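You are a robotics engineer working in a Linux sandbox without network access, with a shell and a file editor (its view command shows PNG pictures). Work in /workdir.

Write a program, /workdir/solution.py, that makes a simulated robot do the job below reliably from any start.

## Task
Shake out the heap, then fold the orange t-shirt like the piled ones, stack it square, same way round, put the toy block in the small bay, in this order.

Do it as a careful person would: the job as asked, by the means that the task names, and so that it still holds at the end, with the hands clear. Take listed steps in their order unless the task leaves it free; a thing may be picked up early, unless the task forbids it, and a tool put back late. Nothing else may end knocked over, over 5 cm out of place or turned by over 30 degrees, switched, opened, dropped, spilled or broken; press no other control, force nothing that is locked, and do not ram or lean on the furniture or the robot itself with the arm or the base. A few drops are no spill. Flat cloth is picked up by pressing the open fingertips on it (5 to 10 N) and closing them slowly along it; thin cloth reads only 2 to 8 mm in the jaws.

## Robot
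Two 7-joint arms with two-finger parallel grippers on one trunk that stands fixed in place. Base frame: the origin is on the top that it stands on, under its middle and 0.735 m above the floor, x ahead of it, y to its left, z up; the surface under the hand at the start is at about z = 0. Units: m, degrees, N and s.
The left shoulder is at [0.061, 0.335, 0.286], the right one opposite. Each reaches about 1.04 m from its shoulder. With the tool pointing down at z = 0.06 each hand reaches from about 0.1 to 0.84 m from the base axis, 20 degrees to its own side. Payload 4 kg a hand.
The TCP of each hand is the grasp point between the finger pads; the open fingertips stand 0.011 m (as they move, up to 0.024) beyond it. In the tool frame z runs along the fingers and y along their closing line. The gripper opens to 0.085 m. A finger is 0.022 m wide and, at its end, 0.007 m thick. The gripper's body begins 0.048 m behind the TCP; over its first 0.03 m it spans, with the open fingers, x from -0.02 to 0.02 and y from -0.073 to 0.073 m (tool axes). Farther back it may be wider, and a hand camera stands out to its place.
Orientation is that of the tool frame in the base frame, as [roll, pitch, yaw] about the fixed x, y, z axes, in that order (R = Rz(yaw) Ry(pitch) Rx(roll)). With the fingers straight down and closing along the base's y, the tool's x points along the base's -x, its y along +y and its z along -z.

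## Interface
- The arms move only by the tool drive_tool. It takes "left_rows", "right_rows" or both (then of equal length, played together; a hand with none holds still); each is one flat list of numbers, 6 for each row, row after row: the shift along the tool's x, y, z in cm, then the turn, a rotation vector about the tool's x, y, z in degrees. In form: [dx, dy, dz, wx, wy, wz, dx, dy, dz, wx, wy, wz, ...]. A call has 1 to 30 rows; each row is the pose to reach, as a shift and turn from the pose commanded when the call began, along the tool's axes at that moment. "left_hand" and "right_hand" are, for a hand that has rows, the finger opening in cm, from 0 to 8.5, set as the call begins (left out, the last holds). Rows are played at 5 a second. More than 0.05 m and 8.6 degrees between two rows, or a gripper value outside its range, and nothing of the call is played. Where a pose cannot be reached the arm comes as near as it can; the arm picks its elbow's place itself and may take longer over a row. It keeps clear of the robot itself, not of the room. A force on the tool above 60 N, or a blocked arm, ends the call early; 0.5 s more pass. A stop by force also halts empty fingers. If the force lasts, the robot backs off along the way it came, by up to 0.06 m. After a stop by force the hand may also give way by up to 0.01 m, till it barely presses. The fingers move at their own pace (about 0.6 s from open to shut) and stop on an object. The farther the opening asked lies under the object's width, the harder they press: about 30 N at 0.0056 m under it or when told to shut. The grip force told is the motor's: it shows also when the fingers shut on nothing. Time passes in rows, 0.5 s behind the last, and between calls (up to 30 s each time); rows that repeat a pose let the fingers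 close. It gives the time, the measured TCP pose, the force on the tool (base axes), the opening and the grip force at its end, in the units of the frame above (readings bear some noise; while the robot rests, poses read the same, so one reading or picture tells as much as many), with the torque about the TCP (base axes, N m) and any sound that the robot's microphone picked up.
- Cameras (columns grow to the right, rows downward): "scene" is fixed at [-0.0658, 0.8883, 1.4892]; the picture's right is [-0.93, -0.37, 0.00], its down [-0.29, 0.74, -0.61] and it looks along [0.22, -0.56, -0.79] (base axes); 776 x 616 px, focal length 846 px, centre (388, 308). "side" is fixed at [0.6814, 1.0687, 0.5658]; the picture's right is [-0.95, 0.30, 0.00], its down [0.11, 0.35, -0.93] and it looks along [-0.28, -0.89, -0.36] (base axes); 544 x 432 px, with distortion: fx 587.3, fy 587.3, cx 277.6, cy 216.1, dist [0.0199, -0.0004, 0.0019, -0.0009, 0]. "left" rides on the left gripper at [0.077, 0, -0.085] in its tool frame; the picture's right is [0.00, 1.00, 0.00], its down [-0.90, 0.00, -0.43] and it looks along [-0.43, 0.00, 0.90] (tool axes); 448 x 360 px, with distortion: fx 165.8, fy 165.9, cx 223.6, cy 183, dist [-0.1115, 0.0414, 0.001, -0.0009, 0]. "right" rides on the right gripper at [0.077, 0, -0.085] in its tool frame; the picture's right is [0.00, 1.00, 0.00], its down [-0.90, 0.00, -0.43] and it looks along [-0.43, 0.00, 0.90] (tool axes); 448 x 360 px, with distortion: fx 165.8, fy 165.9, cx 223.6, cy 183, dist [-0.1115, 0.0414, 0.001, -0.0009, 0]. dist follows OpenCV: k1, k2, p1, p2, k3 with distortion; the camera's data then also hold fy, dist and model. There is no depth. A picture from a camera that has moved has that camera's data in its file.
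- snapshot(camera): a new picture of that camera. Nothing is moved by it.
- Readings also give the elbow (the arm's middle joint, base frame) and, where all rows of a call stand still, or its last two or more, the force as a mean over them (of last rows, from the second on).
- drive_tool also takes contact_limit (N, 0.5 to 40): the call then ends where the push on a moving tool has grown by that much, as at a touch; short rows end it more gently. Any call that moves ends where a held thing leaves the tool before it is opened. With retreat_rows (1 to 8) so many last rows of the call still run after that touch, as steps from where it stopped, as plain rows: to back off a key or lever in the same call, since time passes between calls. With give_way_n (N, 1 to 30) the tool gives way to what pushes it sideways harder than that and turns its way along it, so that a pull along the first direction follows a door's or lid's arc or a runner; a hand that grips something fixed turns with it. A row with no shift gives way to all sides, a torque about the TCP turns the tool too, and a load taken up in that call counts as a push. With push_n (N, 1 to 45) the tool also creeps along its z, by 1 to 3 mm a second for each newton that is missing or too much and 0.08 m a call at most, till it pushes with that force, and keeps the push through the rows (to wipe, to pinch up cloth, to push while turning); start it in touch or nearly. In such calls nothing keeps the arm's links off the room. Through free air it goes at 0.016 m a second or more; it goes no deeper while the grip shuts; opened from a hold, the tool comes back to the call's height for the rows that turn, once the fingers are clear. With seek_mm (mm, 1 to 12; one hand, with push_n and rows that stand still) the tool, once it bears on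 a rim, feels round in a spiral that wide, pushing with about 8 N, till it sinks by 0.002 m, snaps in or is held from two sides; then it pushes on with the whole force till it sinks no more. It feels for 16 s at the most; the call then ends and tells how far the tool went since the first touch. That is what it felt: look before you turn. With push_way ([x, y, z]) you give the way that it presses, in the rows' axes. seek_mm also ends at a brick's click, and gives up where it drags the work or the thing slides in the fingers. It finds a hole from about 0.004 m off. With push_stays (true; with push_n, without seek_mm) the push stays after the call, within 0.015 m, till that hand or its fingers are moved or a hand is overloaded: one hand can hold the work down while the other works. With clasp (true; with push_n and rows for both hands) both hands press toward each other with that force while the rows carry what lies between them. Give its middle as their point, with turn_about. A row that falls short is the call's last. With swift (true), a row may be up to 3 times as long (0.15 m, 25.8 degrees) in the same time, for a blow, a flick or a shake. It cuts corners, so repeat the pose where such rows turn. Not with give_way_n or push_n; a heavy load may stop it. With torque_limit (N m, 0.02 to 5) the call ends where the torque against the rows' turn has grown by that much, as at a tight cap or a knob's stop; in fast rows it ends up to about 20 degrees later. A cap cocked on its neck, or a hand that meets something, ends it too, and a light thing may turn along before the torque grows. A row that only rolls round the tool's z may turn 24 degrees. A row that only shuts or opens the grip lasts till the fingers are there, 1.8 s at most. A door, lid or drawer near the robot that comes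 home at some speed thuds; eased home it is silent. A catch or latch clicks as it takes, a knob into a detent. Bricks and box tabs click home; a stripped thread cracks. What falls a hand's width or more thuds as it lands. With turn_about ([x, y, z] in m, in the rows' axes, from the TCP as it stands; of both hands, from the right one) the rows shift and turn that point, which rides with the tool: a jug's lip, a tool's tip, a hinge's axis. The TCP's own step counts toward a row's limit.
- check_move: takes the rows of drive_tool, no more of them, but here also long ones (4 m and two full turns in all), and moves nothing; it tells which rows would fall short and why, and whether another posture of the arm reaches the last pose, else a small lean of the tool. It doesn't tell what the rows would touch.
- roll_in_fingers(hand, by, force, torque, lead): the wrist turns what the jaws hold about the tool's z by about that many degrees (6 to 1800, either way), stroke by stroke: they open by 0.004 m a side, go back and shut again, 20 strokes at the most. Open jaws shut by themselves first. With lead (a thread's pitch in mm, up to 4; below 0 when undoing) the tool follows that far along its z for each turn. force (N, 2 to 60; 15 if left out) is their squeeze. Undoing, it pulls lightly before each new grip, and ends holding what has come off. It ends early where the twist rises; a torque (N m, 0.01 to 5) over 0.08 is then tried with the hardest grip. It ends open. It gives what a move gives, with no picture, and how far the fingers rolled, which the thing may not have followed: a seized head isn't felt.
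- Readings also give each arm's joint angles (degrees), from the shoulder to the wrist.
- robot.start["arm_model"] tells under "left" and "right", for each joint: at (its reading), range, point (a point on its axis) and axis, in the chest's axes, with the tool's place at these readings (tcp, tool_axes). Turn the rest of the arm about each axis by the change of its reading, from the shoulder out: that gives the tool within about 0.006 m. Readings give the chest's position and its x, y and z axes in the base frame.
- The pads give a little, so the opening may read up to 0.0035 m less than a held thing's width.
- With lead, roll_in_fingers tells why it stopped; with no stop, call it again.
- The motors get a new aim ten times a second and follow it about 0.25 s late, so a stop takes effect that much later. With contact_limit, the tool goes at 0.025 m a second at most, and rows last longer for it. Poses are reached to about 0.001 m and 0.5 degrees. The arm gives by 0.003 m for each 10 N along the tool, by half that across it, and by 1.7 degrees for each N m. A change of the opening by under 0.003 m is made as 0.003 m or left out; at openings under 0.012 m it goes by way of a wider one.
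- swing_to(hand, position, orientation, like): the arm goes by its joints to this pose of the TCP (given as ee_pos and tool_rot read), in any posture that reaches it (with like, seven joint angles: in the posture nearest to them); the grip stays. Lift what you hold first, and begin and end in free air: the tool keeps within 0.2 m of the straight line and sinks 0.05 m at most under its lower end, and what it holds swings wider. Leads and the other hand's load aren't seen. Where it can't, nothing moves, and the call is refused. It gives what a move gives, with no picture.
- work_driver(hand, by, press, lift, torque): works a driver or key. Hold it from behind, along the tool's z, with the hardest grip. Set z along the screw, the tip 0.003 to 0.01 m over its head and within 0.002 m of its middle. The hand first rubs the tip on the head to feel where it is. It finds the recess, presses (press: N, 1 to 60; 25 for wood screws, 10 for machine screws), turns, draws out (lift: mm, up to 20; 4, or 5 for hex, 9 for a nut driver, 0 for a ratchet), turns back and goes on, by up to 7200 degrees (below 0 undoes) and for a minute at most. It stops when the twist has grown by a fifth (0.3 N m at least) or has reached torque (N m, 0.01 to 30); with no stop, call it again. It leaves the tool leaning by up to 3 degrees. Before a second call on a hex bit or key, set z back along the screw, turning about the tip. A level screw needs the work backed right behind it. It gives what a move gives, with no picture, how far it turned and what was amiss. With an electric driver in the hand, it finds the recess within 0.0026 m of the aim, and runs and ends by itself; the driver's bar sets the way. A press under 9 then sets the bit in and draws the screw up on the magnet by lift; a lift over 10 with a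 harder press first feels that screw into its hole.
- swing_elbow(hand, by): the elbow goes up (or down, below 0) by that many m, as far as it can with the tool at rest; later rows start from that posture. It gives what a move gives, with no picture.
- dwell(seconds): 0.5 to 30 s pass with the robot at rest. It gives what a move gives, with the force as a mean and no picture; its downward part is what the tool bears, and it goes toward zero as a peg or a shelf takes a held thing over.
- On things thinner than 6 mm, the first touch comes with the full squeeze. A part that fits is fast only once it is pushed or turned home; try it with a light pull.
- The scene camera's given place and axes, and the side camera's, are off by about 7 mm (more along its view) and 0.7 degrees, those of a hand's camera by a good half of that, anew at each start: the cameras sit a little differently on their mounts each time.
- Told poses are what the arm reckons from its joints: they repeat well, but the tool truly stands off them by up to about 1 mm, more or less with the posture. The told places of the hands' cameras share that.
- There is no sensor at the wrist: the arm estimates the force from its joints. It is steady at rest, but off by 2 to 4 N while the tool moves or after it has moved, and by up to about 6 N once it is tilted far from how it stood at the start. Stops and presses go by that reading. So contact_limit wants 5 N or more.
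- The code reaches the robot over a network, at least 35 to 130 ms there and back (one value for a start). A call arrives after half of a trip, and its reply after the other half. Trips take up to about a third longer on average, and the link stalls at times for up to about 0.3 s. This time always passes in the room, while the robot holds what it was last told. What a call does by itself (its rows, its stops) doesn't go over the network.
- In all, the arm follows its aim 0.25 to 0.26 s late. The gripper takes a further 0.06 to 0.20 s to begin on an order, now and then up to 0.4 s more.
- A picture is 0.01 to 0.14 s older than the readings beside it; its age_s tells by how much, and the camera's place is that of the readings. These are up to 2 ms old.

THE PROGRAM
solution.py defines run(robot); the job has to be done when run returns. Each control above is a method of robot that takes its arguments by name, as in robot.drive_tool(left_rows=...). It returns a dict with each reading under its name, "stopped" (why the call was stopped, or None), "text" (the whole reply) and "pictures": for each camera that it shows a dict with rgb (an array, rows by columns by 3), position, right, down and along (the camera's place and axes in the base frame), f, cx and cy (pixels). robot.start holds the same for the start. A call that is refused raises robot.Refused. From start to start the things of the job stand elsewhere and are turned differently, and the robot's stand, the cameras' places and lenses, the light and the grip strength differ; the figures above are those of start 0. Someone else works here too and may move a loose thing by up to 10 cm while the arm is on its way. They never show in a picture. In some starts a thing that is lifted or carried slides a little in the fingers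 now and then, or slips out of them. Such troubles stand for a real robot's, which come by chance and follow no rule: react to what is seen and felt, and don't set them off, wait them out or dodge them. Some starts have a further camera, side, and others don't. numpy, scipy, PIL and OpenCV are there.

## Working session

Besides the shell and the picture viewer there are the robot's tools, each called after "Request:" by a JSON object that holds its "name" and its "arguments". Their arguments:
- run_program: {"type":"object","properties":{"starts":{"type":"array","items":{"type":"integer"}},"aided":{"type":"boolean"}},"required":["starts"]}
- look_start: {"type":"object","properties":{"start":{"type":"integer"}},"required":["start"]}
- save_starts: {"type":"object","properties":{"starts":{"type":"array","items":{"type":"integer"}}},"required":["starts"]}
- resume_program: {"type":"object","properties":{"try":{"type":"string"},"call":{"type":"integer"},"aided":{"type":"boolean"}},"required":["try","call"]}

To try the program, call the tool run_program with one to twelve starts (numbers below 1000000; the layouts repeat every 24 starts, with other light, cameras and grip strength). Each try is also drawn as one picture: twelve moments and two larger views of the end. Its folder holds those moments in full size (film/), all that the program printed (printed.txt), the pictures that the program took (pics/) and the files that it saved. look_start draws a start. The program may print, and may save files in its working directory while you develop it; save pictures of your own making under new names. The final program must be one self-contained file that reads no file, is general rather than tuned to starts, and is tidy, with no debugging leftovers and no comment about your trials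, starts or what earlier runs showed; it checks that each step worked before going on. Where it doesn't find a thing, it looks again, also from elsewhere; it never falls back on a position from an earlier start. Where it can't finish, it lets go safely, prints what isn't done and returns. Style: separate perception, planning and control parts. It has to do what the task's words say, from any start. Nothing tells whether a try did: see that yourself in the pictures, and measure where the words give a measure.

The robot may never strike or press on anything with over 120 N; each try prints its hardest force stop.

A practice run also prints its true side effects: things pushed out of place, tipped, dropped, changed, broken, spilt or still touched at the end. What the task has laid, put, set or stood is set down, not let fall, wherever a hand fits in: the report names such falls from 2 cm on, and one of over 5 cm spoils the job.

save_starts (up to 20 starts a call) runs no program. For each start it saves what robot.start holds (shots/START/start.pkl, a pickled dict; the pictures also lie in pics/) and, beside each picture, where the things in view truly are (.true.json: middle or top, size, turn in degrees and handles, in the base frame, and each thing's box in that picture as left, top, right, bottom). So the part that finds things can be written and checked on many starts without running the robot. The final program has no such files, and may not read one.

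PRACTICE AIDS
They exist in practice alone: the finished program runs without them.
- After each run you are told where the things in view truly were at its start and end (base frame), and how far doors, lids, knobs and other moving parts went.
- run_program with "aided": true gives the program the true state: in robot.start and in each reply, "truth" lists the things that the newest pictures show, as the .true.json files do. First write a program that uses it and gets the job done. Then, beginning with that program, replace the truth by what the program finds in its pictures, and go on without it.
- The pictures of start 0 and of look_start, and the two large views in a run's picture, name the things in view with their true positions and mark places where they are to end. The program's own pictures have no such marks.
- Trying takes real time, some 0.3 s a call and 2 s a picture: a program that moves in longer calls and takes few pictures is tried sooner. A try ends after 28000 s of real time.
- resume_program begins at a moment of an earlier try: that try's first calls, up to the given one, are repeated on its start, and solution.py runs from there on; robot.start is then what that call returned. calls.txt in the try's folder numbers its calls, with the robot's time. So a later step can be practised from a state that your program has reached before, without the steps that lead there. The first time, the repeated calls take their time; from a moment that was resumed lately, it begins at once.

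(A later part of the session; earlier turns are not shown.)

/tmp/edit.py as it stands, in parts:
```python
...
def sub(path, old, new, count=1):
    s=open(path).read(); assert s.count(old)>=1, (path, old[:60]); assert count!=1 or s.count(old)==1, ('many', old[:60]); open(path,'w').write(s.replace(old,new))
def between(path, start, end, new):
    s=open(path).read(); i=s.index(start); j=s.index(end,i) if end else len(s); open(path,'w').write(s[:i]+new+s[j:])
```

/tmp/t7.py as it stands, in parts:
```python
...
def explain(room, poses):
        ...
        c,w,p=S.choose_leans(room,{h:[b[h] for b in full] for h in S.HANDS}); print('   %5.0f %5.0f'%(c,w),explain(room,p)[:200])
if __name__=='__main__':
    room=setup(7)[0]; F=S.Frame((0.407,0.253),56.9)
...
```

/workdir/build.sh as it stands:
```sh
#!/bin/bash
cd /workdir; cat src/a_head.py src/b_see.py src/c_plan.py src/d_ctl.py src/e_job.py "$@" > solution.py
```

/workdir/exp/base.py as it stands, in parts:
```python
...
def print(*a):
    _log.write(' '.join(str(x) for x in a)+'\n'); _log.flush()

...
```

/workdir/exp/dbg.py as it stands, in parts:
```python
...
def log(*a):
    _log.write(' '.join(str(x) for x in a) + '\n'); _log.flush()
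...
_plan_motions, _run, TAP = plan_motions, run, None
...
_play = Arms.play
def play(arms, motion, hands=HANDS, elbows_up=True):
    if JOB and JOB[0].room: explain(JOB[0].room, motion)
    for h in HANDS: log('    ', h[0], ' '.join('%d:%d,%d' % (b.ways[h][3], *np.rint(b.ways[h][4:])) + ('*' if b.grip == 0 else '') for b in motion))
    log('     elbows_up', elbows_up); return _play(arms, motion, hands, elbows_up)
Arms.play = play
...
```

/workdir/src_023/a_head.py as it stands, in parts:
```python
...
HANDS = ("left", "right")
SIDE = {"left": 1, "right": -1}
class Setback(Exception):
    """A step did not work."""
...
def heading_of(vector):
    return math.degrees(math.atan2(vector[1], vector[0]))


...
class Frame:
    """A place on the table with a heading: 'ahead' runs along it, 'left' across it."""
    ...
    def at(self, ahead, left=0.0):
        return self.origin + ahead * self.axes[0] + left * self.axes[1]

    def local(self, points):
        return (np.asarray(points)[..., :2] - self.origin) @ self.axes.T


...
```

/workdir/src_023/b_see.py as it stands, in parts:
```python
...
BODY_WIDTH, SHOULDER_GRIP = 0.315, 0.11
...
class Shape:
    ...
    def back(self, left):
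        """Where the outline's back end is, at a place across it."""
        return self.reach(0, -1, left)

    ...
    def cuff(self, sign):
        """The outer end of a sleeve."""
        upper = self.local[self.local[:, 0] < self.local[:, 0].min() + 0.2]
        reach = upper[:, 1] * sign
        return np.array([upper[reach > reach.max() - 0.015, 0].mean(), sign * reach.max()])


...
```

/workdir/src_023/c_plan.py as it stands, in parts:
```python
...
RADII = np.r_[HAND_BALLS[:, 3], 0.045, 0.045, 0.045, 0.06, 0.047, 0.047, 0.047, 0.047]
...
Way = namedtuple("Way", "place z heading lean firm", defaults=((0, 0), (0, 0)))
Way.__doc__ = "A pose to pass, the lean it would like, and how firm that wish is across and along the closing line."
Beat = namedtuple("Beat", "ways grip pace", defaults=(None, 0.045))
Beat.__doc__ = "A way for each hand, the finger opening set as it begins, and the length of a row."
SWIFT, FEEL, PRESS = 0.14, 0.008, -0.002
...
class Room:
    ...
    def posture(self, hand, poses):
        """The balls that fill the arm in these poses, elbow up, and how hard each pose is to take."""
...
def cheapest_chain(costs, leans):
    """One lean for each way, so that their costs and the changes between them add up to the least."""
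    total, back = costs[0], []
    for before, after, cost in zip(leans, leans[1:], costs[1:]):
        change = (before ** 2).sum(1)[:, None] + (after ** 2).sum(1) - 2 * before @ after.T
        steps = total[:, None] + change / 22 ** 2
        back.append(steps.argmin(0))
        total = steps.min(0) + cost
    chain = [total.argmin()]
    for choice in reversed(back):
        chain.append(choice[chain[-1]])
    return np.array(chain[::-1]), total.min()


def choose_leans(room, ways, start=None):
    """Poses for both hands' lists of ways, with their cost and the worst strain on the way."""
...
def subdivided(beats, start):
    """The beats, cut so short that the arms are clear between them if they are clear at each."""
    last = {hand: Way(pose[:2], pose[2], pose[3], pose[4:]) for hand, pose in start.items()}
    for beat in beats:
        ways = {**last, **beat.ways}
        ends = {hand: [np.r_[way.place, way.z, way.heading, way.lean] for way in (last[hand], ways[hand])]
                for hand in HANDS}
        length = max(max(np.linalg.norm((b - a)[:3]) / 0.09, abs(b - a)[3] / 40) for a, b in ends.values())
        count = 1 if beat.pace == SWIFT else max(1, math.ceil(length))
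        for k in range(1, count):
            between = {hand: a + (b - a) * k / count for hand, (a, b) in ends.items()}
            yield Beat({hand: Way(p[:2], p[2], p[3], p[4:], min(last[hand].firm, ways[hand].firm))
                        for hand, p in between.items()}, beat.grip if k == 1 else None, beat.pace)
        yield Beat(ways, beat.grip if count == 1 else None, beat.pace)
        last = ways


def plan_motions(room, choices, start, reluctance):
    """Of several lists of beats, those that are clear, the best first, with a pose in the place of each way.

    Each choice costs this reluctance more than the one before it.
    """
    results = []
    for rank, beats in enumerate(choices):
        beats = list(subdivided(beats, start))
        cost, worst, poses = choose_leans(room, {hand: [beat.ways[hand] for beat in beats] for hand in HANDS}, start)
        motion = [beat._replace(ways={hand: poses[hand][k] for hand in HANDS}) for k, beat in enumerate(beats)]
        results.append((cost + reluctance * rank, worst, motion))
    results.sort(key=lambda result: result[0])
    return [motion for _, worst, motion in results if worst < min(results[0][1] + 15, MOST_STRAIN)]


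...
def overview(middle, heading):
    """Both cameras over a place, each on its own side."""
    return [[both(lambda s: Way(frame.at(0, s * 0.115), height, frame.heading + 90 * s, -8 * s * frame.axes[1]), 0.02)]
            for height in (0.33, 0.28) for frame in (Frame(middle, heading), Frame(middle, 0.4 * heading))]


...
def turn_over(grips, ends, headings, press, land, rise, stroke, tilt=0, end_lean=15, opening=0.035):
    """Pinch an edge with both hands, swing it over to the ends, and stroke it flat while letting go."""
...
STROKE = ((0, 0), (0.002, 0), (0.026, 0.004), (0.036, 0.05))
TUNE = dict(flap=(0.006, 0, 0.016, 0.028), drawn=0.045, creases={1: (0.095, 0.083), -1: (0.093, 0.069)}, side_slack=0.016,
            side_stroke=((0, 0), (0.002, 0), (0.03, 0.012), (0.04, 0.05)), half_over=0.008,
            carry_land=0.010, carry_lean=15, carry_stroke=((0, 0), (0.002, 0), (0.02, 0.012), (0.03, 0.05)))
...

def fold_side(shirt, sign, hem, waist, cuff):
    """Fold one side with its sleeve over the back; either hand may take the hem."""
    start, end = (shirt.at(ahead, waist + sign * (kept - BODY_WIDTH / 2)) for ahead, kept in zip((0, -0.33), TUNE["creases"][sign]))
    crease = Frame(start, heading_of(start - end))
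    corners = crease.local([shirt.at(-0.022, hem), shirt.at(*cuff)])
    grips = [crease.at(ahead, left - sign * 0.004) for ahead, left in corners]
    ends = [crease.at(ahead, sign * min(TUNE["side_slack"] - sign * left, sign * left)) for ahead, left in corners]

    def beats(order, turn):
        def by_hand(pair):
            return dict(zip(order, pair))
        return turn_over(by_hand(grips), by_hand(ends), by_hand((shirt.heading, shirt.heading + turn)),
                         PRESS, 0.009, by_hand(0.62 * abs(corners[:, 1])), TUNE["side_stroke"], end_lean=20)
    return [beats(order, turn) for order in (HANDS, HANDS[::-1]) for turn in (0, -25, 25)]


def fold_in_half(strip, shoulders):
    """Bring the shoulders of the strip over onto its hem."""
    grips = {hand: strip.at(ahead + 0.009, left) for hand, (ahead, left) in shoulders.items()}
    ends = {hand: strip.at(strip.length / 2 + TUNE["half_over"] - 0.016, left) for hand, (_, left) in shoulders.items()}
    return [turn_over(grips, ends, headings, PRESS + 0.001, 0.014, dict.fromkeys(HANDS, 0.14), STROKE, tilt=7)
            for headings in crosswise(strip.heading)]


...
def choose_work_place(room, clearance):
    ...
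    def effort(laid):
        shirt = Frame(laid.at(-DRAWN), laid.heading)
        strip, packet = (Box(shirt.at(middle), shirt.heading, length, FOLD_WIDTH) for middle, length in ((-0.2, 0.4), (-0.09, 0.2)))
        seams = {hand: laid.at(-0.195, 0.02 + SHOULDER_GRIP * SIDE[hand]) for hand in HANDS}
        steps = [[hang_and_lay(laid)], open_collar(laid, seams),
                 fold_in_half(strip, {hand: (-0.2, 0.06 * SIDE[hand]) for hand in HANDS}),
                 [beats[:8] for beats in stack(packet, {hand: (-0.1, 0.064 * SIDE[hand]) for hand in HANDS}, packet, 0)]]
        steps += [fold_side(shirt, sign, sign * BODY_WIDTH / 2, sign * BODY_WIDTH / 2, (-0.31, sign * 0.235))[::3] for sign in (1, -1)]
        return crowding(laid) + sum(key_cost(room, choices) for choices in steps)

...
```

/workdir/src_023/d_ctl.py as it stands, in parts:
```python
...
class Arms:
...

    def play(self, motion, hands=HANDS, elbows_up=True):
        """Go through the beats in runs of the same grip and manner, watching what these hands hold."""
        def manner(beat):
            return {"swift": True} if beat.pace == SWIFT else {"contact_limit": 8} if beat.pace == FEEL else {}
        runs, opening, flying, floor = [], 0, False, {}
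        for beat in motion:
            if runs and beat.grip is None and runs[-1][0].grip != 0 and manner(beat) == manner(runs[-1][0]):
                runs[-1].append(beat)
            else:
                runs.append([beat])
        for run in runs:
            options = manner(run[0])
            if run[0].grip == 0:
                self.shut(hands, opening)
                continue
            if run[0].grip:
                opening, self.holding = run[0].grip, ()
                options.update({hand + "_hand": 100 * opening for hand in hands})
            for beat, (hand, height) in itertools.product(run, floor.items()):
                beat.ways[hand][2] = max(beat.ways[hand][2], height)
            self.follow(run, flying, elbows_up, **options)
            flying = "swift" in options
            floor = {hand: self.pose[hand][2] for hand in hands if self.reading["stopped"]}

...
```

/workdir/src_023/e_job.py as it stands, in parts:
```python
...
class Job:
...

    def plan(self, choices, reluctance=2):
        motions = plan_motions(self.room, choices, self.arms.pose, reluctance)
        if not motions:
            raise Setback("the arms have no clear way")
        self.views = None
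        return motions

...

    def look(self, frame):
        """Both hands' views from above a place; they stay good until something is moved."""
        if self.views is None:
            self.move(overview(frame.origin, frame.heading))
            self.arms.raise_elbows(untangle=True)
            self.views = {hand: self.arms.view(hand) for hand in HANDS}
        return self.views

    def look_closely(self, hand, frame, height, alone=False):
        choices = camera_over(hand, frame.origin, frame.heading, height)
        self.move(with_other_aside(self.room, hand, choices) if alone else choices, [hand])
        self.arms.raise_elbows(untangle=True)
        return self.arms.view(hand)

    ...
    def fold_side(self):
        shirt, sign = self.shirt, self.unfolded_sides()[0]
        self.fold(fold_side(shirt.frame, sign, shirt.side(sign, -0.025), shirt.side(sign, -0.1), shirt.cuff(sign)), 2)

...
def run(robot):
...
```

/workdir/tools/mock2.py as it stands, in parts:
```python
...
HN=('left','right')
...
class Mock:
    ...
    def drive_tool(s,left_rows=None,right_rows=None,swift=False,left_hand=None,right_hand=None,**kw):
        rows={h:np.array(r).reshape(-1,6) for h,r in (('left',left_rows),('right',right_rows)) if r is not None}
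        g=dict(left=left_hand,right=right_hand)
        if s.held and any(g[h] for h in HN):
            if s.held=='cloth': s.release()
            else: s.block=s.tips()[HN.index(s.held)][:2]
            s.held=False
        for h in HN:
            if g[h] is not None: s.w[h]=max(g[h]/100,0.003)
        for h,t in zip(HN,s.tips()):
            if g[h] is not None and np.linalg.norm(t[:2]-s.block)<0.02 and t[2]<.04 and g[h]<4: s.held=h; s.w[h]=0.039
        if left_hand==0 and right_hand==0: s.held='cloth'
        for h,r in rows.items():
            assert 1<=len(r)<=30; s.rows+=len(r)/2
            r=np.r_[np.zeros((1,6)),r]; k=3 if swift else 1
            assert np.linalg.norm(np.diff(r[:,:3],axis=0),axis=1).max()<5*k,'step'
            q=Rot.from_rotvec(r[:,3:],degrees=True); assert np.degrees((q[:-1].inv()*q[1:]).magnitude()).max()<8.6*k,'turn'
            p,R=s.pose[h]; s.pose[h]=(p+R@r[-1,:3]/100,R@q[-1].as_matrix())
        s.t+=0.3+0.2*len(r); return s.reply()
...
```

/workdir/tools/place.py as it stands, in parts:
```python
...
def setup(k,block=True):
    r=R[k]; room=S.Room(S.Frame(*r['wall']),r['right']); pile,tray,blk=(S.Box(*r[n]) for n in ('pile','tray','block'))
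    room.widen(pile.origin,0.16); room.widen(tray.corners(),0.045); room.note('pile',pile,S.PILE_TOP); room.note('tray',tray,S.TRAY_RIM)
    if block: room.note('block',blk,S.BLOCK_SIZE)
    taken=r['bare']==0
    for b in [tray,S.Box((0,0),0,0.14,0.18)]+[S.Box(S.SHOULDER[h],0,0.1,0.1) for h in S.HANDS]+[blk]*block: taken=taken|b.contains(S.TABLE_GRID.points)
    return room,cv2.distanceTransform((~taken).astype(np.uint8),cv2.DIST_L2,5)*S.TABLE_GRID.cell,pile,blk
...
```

```bash
cd /workdir && cat > /tmp/e3.py <<'EOF'
exec(open('/tmp/edit.py').read())
B,C,D,E='src/b_see.py','src/c_plan.py','src/d_ctl.py','src/e_job.py'
sub(C,'''Beat = namedtuple("Beat", "ways grip pace", defaults=(None, 0.045))
Beat.__doc__ = "A way for each hand, the finger opening set as it begins, and the length of a row."''',
'''Beat = namedtuple("Beat", "ways grip pace hands", defaults=(None, 0.045, HANDS))
Beat.__doc__ = "Ways by hand, the finger opening set as it begins, the length of a row, and the hands at work."''')
sub(C,'''        ways = {**last, **beat.ways}
''','''        ways, hands = {**last, **beat.ways}, tuple(beat.ways)
''')
sub(C,'beat.grip if k == 1 else None, beat.pace)','beat.grip if k == 1 else None, beat.pace, hands)')
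sub(C,'beat.grip if count == 1 else None, beat.pace)','beat.grip if count == 1 else None, beat.pace, hands)')
sub(C,'steps = total[:, None] + change / 22 ** 2','steps = total[:, None] + change / 22 ** 2 + np.maximum(change - 28 ** 2, 0) / 10')
between(C,'def plan_motions(','    results = []\n    for rank','''def plan_motions(room, choices, start, equals):
    """Of several lists of beats, those that are clear, the best first, with a pose in the place of each way.

    The choices come in groups of so many equals, and each group is a makeshift for the one before it.
    """
''')
sub(C,'cost + reluctance * rank','cost + 2 * (rank % equals) + 50 * (rank // equals)')
between(C,'def fold_side(shirt','def fold_in_half','''def in_turns(beats, first, second, aside):
    """The same turning over, but the second hand waits with its cloth lifted till the first is done and aside."""
    together, rest = beats[:7], beats[7:]
    return (together + [beat._replace(ways={first: beat.ways[first]}) for beat in rest] + [Beat({first: aside})]
            + [beat._replace(ways={second: beat.ways[second]}) for beat in rest])


def fold_side(shirt, sign, hem, waist, cuff):
    """Fold one side with its sleeve over the back. Either hand may take the hem; where the arms would meet
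    they take turns, and a cuff that lies too near something is taken farther in."""
    start, end = (shirt.at(ahead, waist + sign * (kept - BODY_WIDTH / 2)) for ahead, kept in zip((0, -0.33), TUNE["creases"][sign]))
    crease = Frame(start, heading_of(start - end))

    def beats(inset, taking_turns, hands, turn):
        def by_hand(pair):
            return dict(zip(hands, pair))
        corners = crease.local([shirt.at(-0.022, hem), shirt.at(cuff[0], cuff[1] - sign * inset)])
        grips = [crease.at(ahead, left - sign * 0.004) for ahead, left in corners]
        ends = [crease.at(ahead, sign * min(TUNE["side_slack"] - sign * left, sign * left)) for ahead, left in corners]
        plan = turn_over(by_hand(grips), by_hand(ends), by_hand((shirt.heading, shirt.heading + turn)),
                         PRESS, 0.009, by_hand(0.62 * abs(corners[:, 1])), TUNE["side_stroke"], end_lean=20)
        aside = Way(shirt.at(-0.25, 0.3 * SIDE[hands[0]]), 0.2, shirt.heading)
        return in_turns(plan, *hands, aside) if taking_turns else plan
    return [beats(*manner, hands, turn) for manner in ((0, False), (0, True), (0.045, False))
            for hands in (HANDS, HANDS[::-1]) for turn in (0, -25, 25)]


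''')
sub(C,'(-0.31, sign * 0.235))[::3]','(-0.315, sign * 0.245))[:6:3]')
sub(C,'creases={1: (0.095, 0.083), -1: (0.093, 0.069)}','creases={1: (0.093, 0.080), -1: (0.091, 0.067)}')
sub(C,'side_stroke=((0, 0), (0.002, 0), (0.03, 0.012), (0.04, 0.05)), half_over=0.008','side_stroke=((0, 0), (0.002, 0), (0.015, 0.014), (0.02, 0.05)), half_over=0.006')

sub(D,'''    def play(self, motion, hands=HANDS, elbows_up=True):
        """Go through the beats in runs of the same grip and manner, watching what these hands hold."""''','''    def play(self, motion, elbows_up=True):
        """Go through the beats in runs of the same grip and manner, watching what the hands hold."""''')
sub(D,'            options = manner(run[0])\n','            options, hands = manner(run[0]), run[0].hands\n')
sub(D,'opening, self.holding = run[0].grip, ()','opening, self.holding = run[0].grip, [hand for hand in self.holding if hand not in hands]')

between(E,'    def plan(self, choices','    def look(self','''    def plan(self, choices, equals):
        motions = plan_motions(self.room, choices, self.arms.pose, equals)
        if not motions:
            raise Setback("the arms have no clear way")
        self.views = None
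        return motions

    def move(self, choices):
        self.arms.play(self.plan(choices, len(choices))[0])

    def fold(self, choices, equals=1):
        """Play the first choice that the arms get through in one flow, without stops to raise the elbows."""
        motions = self.plan(choices, equals)
        smooth = next(filter(self.arms.can_follow, motions), None)
        self.arms.play(smooth or motions[0], elbows_up=smooth is None)

''')
sub(E,'shirt.cuff(sign)), 2)','shirt.cuff(sign)), 6)')
sub(E,', [hand])',')',0)
G='exp/dbg.py'
sub(G,'def play(arms, motion, hands=HANDS, elbows_up=True):','def play(arms, motion, elbows_up=True):')
sub(G,'_play(arms, motion, hands, elbows_up)','_play(arms, motion, elbows_up)')
sub(G,"log('     elbows_up', elbows_up)","log('     elbows_up', elbows_up, 'alone' if len({b.hands for b in motion if b.grip is not None}) > 1 and TAP.tag == 'side' else '')")
EOF
python /tmp/e3.py; grep -n "self.move(" src/e_job.py; sed -n '/def play/,/def let_go/p' src/d_ctl.py; cat > /tmp/t8.py <<'EOF'
exec(open('/tmp/t7.py').read().split("if __name__")[0])
def full(room,choices,start):
    for rank,beats in enumerate(choices):
        beats=list(S.subdivided(beats,start)); c,w,p=S.choose_leans(room,{h:[b.ways[h] for b in beats] for h in S.HANDS},start)
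        print('  %2d %5.0f %5.0f'%(rank,c+2*(rank%6)+50*(rank//6),w),explain(room,p)[:150])
for k,F,a in ((7,S.Frame((0.407,0.253),56.9),(0.15,0.157,(-0.294,0.258))),(23,S.Frame((0.551,0.409),38.4),(0.155,0.157,(-0.309,0.229))),(0,S.Frame((0.55,0.155),38),(0.155,0.157,(-0.309,0.229)))):
    room=setup(k)[0]; ov=S.overview(F.at(-0.21),F.heading)[0][0].ways; p=S.choose_leans(room,{h:[ov[h]] for h in S.HANDS})[2]; start={h:p[h][0] for h in S.HANDS}
    t=time.time(); print(k); full(room,S.fold_side(F,1,*a),start); print(time.time()-t)
EOF
python /tmp/t8.py
```

```text
57:            self.move(overview(frame.origin, frame.heading))
64:        self.move(with_other_aside(self.room, hand, choices) if alone else choices)
74:                    self.move(overview(np.array(place), self.room.wall.heading))
143:            self.move([shake_out(find_sleeves(self.views, near, self.room.wall.heading), self.laid)])
147:            self.move([shake_again(self.sleeves, self.laid, self.tray)])
223:            self.move(with_other_aside(self.room, hand, [beats[:1]]))
226:                self.move(with_other_aside(self.room, hand, [beats]))
    def play(self, motion, elbows_up=True):
        """Go through the beats in runs of the same grip and manner, watching what the hands hold."""
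        def manner(beat):
            return {"swift": True} if beat.pace == SWIFT else {"contact_limit": 8} if beat.pace == FEEL else {}
        runs, opening, flying, floor = [], 0, False, {}
        for beat in motion:
            if runs and beat.grip is None and runs[-1][0].grip != 0 and manner(beat) == manner(runs[-1][0]):
                runs[-1].append(beat)
            else:
                runs.append([beat])
        for run in runs:
            options, hands = manner(run[0]), run[0].hands
            if run[0].grip == 0:
                self.shut(hands, opening)
                continue
            if run[0].grip:
                opening, self.holding = run[0].grip, [hand for hand in self.holding if hand not in hands]
                options.update({hand + "_hand": 100 * opening for hand in hands})
            for beat, (hand, height) in itertools.product(run, floor.items()):
                beat.ways[hand][2] = max(beat.ways[hand][2], height)
            self.follow(run, flying, elbows_up, **options)
            flying = "swift" in options
            floor = {hand: self.pose[hand][2] for hand in hands if self.reading["stopped"]}

    def let_go(self):
7
   0   727   148 4:r.straight 0.013 | 5:r.fixed 0.016 | 6:r.fixed 0.042 | 7:r.fixed 0.058 | 8:r.fixed 0.060 | 9:r.fixed 0.060 | 10:r.pole 0.024 r.fixed 0.014
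   1   635   155 3:r.fixed 0.013 | 4:r.fixed 0.012 | 6:r.fixed 0.042 | 7:r.fixed 0.059 | 8:r.fixed 0.062 | 9:r.fixed 0.062 | 10:r.pole 0.026 | 11:r.fixed 0.014
   2   860   179 6:r.fixed 0.040 | 7:l.near 0.022 r.pole 0.026 r.fixed 0.057 | 8:l.near 0.022 r.pole 0.025 r.fixed 0.058 | 9:l.near 0.022 r.pole 0.025 r.fixed 0.058
   3   663   173 5:l.fixed 0.042 | 6:l.near 0.025 l.fixed 0.059 | 7:l.near 0.026 l.fixed 0.060 | 8:l.near 0.026 l.fixed 0.060
   4   574   153 5:l.fixed 0.042 | 6:l.fixed 0.059 | 7:l.fixed 0.062 | 8:l.fixed 0.062
   5   665   167 3:l.az 0.010 | 4:l.az 0.012 | 5:l.az 0.015 l.fixed 0.043 | 6:l.near 0.021 l.fixed 0.058 | 7:l.near 0.022 l.fixed 0.059 | 8:l.near 0.022 l.fixed 0.059
   6   791   148 4:r.straight 0.013 | 5:r.fixed 0.016 | 6:r.fixed 0.042 | 7:r.fixed 0.058 | 8:r.fixed 0.060 | 9:r.fixed 0.060 | 10:r.pole 0.024 r.fixed 0.014 | 22:pair
   7   699   155 3:r.fixed 0.013 | 4:r.fixed 0.012 | 6:r.fixed 0.042 | 7:r.fixed 0.059 | 8:r.fixed 0.062 | 9:r.fixed 0.062 | 10:r.pole 0.026 | 11:r.fixed 0.014
   8   927   179 6:r.fixed 0.040 | 7:l.near 0.022 r.pole 0.026 r.fixed 0.057 | 8:l.near 0.022 r.pole 0.025 r.fixed 0.058 | 9:l.near 0.022 r.pole 0.025 r.fixed 0.058 | 
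   9   660   173 5:l.fixed 0.043 | 6:l.near 0.025 l.fixed 0.059 | 7:l.near 0.026 l.fixed 0.060 | 8:l.near 0.026 l.fixed 0.060
  10   596   153 5:l.fixed 0.042 | 6:l.fixed 0.059 | 7:l.fixed 0.062 | 8:l.fixed 0.062
  11   652   167 5:l.fixed 0.040 | 6:l.near 0.021 l.fixed 0.058 | 7:l.near 0.022 l.fixed 0.059 | 8:l.near 0.022 l.fixed 0.059
  12   470    39 6:l.near 0.027 r.fixed 0.013 | 7:l.near 0.028 r.fixed 0.013 | 8:l.near 0.028 r.fixed 0.013
  13   446    70 6:l.near 0.027 r.pole 0.015 r.fixed 0.014 | 7:l.near 0.028 r.pole 0.016 r.fixed 0.014 | 8:l.near 0.028 r.pole 0.016 r.fixed 0.014
  14   440    26 6:r.fixed 0.015 pair 0.018 | 7:r.fixed 0.016 pair 0.018 | 8:r.fixed 0.016 pair 0.018
  15   277    25 5:l.fixed 0.022 | 6:l.pole 0.012 l.fixed 0.019 | 7:l.pole 0.014 l.fixed 0.019 | 8:l.pole 0.014 l.fixed 0.019 | 9:l.fixed 0.017
  16   284    38 5:l.near 0.018 l.fixed 0.012 | 6:l.near 0.022 l.fixed 0.016 | 7:l.near 0.024 l.fixed 0.018 | 8:l.near 0.024 l.fixed 0.018 | 9:l.near 0.015
  17   320    38 4:l.az 0.013 | 5:l.fixed 0.015 | 6:l.fixed 0.014 | 7:l.fixed 0.016 | 8:l.fixed 0.016 | 9:l.az 0.014 l.fixed 0.013
1.4168639183044434
23
   0   299    60 6:r.far 0.033 | 7:r.far 0.033 | 8:r.far 0.033
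   1   206    26 6:r.far 0.026 | 7:r.far 0.025 | 8:r.far 0.025
   2   218    30 6:r.fixed 0.026 | 7:r.fixed 0.025 | 8:r.fixed 0.025
   3   170    35 6:pair -0.009 | 7:pair -0.009 | 8:pair -0.009
   4   403    36 6:l.near 0.024 pair 0.007 | 7:l.near 0.025 pair 0.007 | 8:l.near 0.025 pair 0.007
   5    87     1 6:pair 0.024 | 7:pair 0.024 | 8:pair 0.024
   6   360    60 6:r.far 0.033 | 7:r.far 0.033 | 8:r.far 0.033 | 21:pair 0.021
   7   267    26 6:r.far 0.026 | 7:r.far 0.025 | 8:r.far 0.025
   8   279    30 6:r.fixed 0.026 | 7:r.fixed 0.025 | 8:r.fixed 0.025 | 22:pair 0.020
   9   196    35 6:pair -0.009 | 7:pair -0.009 | 8:pair -0.009
  10   437    36 6:l.near 0.024 pair 0.007 | 7:l.near 0.025 pair 0.007 | 8:l.near 0.025 pair 0.007 | 10:pair 0.022
  11    99     1 6:pair 0.024 | 7:pair 0.024 | 8:pair 0.024
  12   230     2 
  13   220    37 6:r.far 0.022 | 7:r.far 0.022 | 8:r.far 0.022
  14   187    28 6:r.pole 0.021 r.fixed 0.016 | 7:r.pole 0.020 r.fixed 0.014 | 8:r.pole 0.020 r.fixed 0.014
  15   439     9 6:pair 0.006 | 7:pair 0.006 | 8:pair 0.006 | 14:pair 0.019 | 15:pair 0.019 | 16:pair 0.019 | 17:pair 0.019 | 18:pair 0.019
  16   691   166 5:pair -0.001 | 6:l.table 0.017 r.far 0.034 pair -0.010 | 7:l.table 0.024 r.far 0.035 pair -0.010 | 8:r.far 0.037 pair -0.033 | 9:pair 0.011 | 10:pair
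  17   272    37 6:l.table 0.016 pair 0.001 | 7:l.table 0.023 pair 0.001 | 8:l.table 0.023 pair 0.001
1.3785085678100586
0
   0     1     0 
   1     3     0 
   2     5     0 
   3    57     4 
   4    96    12 6:l.fixed 0.012 | 7:l.fixed 0.015 | 8:l.fixed 0.015 | 9:l.fixed 0.011
   5    40     1 
   6    57     0 21:pair 0.023 | 22:pair 0.020
   7    59     0 
   8    62     0 21:pair 0.019
   9    73     4 
  10   122    12 6:l.fixed 0.012 | 7:l.fixed 0.015 | 8:l.fixed 0.015 | 9:l.fixed 0.011
  11    67     0 
  12   101     0 
  13   103     0 
  14   105     0 
  15   130     0 
  16   164    13 6:l.near 0.017
  17   167    13 
1.2255396842956543
```

```bash
cd /workdir && cat > /tmp/t9.py <<'EOF'
exec(open('/tmp/t7.py').read().split("if __name__")[0])
k,F,a=23,S.Frame((0.551,0.409),38.4),(0.155,0.157,(-0.309,0.229))
room=setup(k)[0]; ov=S.overview(F.at(-0.21),F.heading)[0][0].ways; p=S.choose_leans(room,{h:[ov[h]] for h in S.HANDS})[2]; start={h:p[h][0] for h in S.HANDS}
for rank in (5,11):
    beats=list(S.subdivided(S.fold_side(F,1,*a)[rank],start)); c,w,p=S.choose_leans(room,{h:[b.ways[h] for b in beats] for h in S.HANDS},start); print(rank,c)
    for i in range(len(beats)-1):
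        g=[]
        for t in (0,.33,.67):
            B={h:room.posture(h,(p[h][i]*(1-t)+p[h][i+1]*t)[None])[0][0] for h in S.HANDS}
            d=np.linalg.norm(B['left'][:,None]-B['right'],axis=2)-S.RADII[:,None]-S.RADII; g.append('%3d%s'%(1000*d.min(),tuple(map(int,np.unravel_index(d.argmin(),d.shape)))))
        print(i,*[np.r_[p[h][i][:3]*1000,p[h][i][3:]].round().astype(int) for h in S.HANDS],*g)
EOF
python /tmp/t9.py
```

```text
5 77.17470974076717
0 [286 374 278 115 -18 -19] [454 254 278 -34   8  18] 124(4, 4) 111(4, 4) 101(4, 4)
1 [257 379 225 102 -16 -13] [451 319 225 -16   4  17]  94(4, 4)  92(4, 4)  88(2, 4)
2 [228 384 173  89 -14 -17] [447 384 173   2  10  25]  84(2, 4)  83(2, 4)  84(2, 4)
3 [198 389 120  76 -17 -21] [444 449 120  20  12  28]  89(2, 4)  95(2, 4) 100(5, 5)
4 [169 393  68  63 -13 -27] [440 514  68  38  19  41] 102(9, 3) 102(9, 3) 102(9, 3)
5 [169 393  23  63 -13 -27] [440 514  23  38  19  41] 102(9, 3)  78(5, 6)  51(5, 6)
6 [169 393   5  63 -13 -27] [440 514   5  38  39  31]  24(5, 7)  24(5, 7)  24(5, 7)
7 [169 393  -2  63 -13 -27] [440 514  -2  38  39  31]  24(5, 7)  24(5, 7)  24(5, 7)
8 [169 393  -2  63 -13 -27] [440 514  -2  38  39  31]  24(5, 7)  46(5, 6)  67(5, 6)
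9 [181 379  51  63 -10 -31] [445 508  24  38  22  37]  81(2, 6)  74(2, 6)  66(2, 6)
10 [214 341  85  63 -13 -27] [457 494  40  38  19  41]  59(2, 6)  65(2, 6)  72(2, 6)
11 [259 288  99  63  -8 -28] [475 473  46  38   8  38]  75(8, 5)  63(9, 6)  50(9, 6)
12 [305 236  87  63  -2 -28] [492 453  41  38  11  34]  37(9, 6)  37(9, 6)  33(9, 5)
13 [338 197  54  63   4 -51] [505 438  28  38  14  30]  33(9, 5)  32(9, 5)  30(9, 4)
14 [350 183   9  63   0 -47] [510 433   9  38  10  34]  27(9, 4)  27(9, 4)  27(9, 4)
15 [350 183   9  63   0 -47] [510 433   9  38  10  34]  27(9, 4)  27(9, 4)  27(9, 4)
16 [351 182   9  63   0 -47] [511 431   9  38  10  34]  27(9, 4)  31(9, 5)  32(9, 5)
17 [360 172  23  63   5 -39] [519 421  23  38  10  34]  34(9, 5)  34(9, 5)  34(9, 5)
11 38.81616930949793
0 [286 374 278 115 -18 -19] [454 254 278 -34   8  18] 124(4, 4) 111(4, 4) 101(4, 4)
1 [257 379 225 102 -16 -13] [451 319 225 -16   4  17]  94(4, 4)  92(4, 4)  88(2, 4)
2 [228 384 173  89 -14 -17] [447 384 173   2  10  25]  84(2, 4)  83(2, 4)  84(2, 4)
3 [198 389 120  76 -17 -21] [444 449 120  20  12  28]  89(2, 4)  95(2, 4) 100(5, 5)
4 [169 393  68  63 -13 -27] [440 514  68  38  19  41] 102(9, 3) 102(9, 3) 102(9, 3)
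5 [169 393  23  63 -13 -27] [440 514  23  38  19  41] 102(9, 3)  78(5, 6)  51(5, 6)
6 [169 393   5  63 -13 -27] [440 514   5  38  39  31]  24(5, 7)  24(5, 7)  24(5, 7)
7 [169 393  -2  63 -13 -27] [440 514  -2  38  39  31]  24(5, 7)  24(5, 7)  24(5, 7)
8 [169 393  -2  63 -13 -27] [440 514  -2  38  39  31]  24(5, 7)  36(5, 6)  48(5, 6)
9 [181 379  51  63 -19 -26] [445 508  24  38  22  37]  61(5, 6)  53(5, 6)  45(5, 6)
10 [214 341  85  63 -22 -22] [457 494  40  38  19  41]  38(5, 6)  56(5, 6)  73(6, 7)
11 [214 341  85  63 -18 -13] [475 473  46  38   8  38]  89(7, 10)  89(7, 10)  89(7, 10)
12 [214 341  85  63 -18 -13] [492 453  41  38  11  34]  89(7, 10)  87(7, 10)  85(7, 10)
13 [214 341  85  63 -18 -13] [505 438  28  38  14  30]  83(7, 10)  76(7, 10)  71(7, 10)
14 [214 341  85  63 -22   0] [510 433   9  38  10  34]  65(10, 10)  64(10, 10)  64(10, 10)
15 [214 341  85  63 -18   9] [510 433   9  38  10  34]  61(10, 11)  61(10, 11)  62(10, 11)
16 [214 341  85  63 -18   9] [511 431   9  38  10  34]  62(10, 11)  63(10, 11)  65(10, 11)
17 [214 341  85  63 -18   9] [519 421  23  38  10  34]  66(10, 11)  63(10, 10)  58(10, 10)
18 [214 341  85  63 -18   9] [523 418  59  38  10  34]  55(10, 10)  62(10, 10)  73(10, 10)
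19 [214 341  85  63 -18   9] [526 338  87  38   5  25]  85(10, 10) 100(10, 10) 116(10, 10)
20 [214 341  85  63 -18   9] [530 258 115  38   0  15] 132(10, 10) 141(10, 7) 151(10, 7)
21 [214 341  85  63 -18   9] [534 178 144  38   3  12] 160(10, 6) 174(10, 6) 189(10, 6)
22 [214 341  85  63 -18   9] [538  98 172  38  -3   3] 205(10, 6) 218(10, 6) 234(10, 6)
23 [214 341  85  63 -18   9] [541  19 200  38   0   0] 250(10, 3) 234(10, 6) 218(10, 6)
24 [259 288  99  63 -12   8] [541  19 200  38   0   0] 203(10, 6) 189(10, 6) 174(10, 6)
25 [305 236  87  63  -7   8] [541  19 200  38   0   0] 161(10, 6) 135(10, 6) 110(10, 5)
26 [338 197  54  63 -10  11] [541  19 200  38   0   0]  83(10, 5)  72(10, 5)  56(10, 3)
27 [350 183   9  63 -18   6] [541  19 200  38   0   0]  42(10, 3)  42(10, 3)  42(10, 3)
28 [350 183   9  63 -18   6] [541  19 200  38   0   0]  42(10, 3)  42(10, 3)  41(10, 3)
29 [351 182   9  63 -18   6] [541  19 200  38   0   0]  40(10, 3)  38(10, 3)  36(10, 3)
30 [360 172  23  63 -18   6] [541  19 200  38   0   0]  34(10, 3)  39(10, 5)  36(10, 5)
```

```bash
cd /workdir && python - <<'EOF'
exec(open('/tmp/edit.py').read())
C='src/c_plan.py'
sub(C,'50 * (rank // equals)','25 * (rank // equals) ** 2')
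sub(C,'0.3 * SIDE[hands[0]]','0.35 * SIDE[hands[0]]')
sub('tools/mock2.py',"        if s.held and any(g[h] for h in HN):","        if s.held=='cloth' and sum(bool(g[h]) for h in HN)==1 and not getattr(s,'half',0): s.half=1\n        elif s.held and any(g[h] for h in HN):\n            s.half=0")
EOF
./build.sh exp/dbg.py exp/vary0.py; python -m tools.place 7 23 12 16 3 10 4 14 17; python -m tools.mock2 7 23 16 0; grep -c alone /tmp/mock_start{7,23,16,0}/log.txt
```

```text
7 | [0.48 0.27] 54 [139   6  30   6  68   9] clear 0 12s
23 | [0.6 0.4] 30 [21  9 25  2 71 18] clear 8 13s
12 | [ 0.57 -0.06] -36 [16  4  8  1  1  1] clear 12 11s
16 | [0.58 0.39] 48 [26  2 26  2 59  5] clear 0 10s
3 | [0.58 0.37] 54 [43  2 27  1  5  1] clear 8 11s
10 | [0.58 0.34] 30 [11 10 22  3 56  7] clear 0 11s
4 | [0.59 0.3 ] 36 [16  3 15  1 25  7] clear 17 11s
14 | [0.61 0.19] 24 [23  3 14  1  2  4] clear 11 11s
17 | [0.57 0.12] 36 [23  4  9  1  1  1] clear 32 11s
The shirt is folded and stacked, and the block is in the small bay.
7 ['laid [0.516 0.216] 42.0 pile true [ 0.563 -0.292] 50.0 '] side:12 side:9 half:2 s5:2 [] t=183 19s
The shirt is folded and stacked, and the block is in the small bay.
23 ['laid [0.576 0.436] 42.0 pile true [ 0.342 -0.122] -7.0 '] side:6 side:10 [] t=161 18s
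The shirt is folded and stacked, and the block is in the small bay.
16 ['laid [0.581 0.416] 48.0 pile true [ 0.384 -0.187] 19.0 '] side:12 side:11 s6:2 [] t=156 17s
The shirt is folded and stacked, and the block is in the small bay.
0 ['laid [0.59  0.163] 36.0 pile true [ 0.415 -0.418] 8.0 '] side:15 side:14 [] t=152 17s
/tmp/mock_start7/log.txt:0
/tmp/mock_start23/log.txt:1
/tmp/mock_start16/log.txt:0
/tmp/mock_start0/log.txt:0
```

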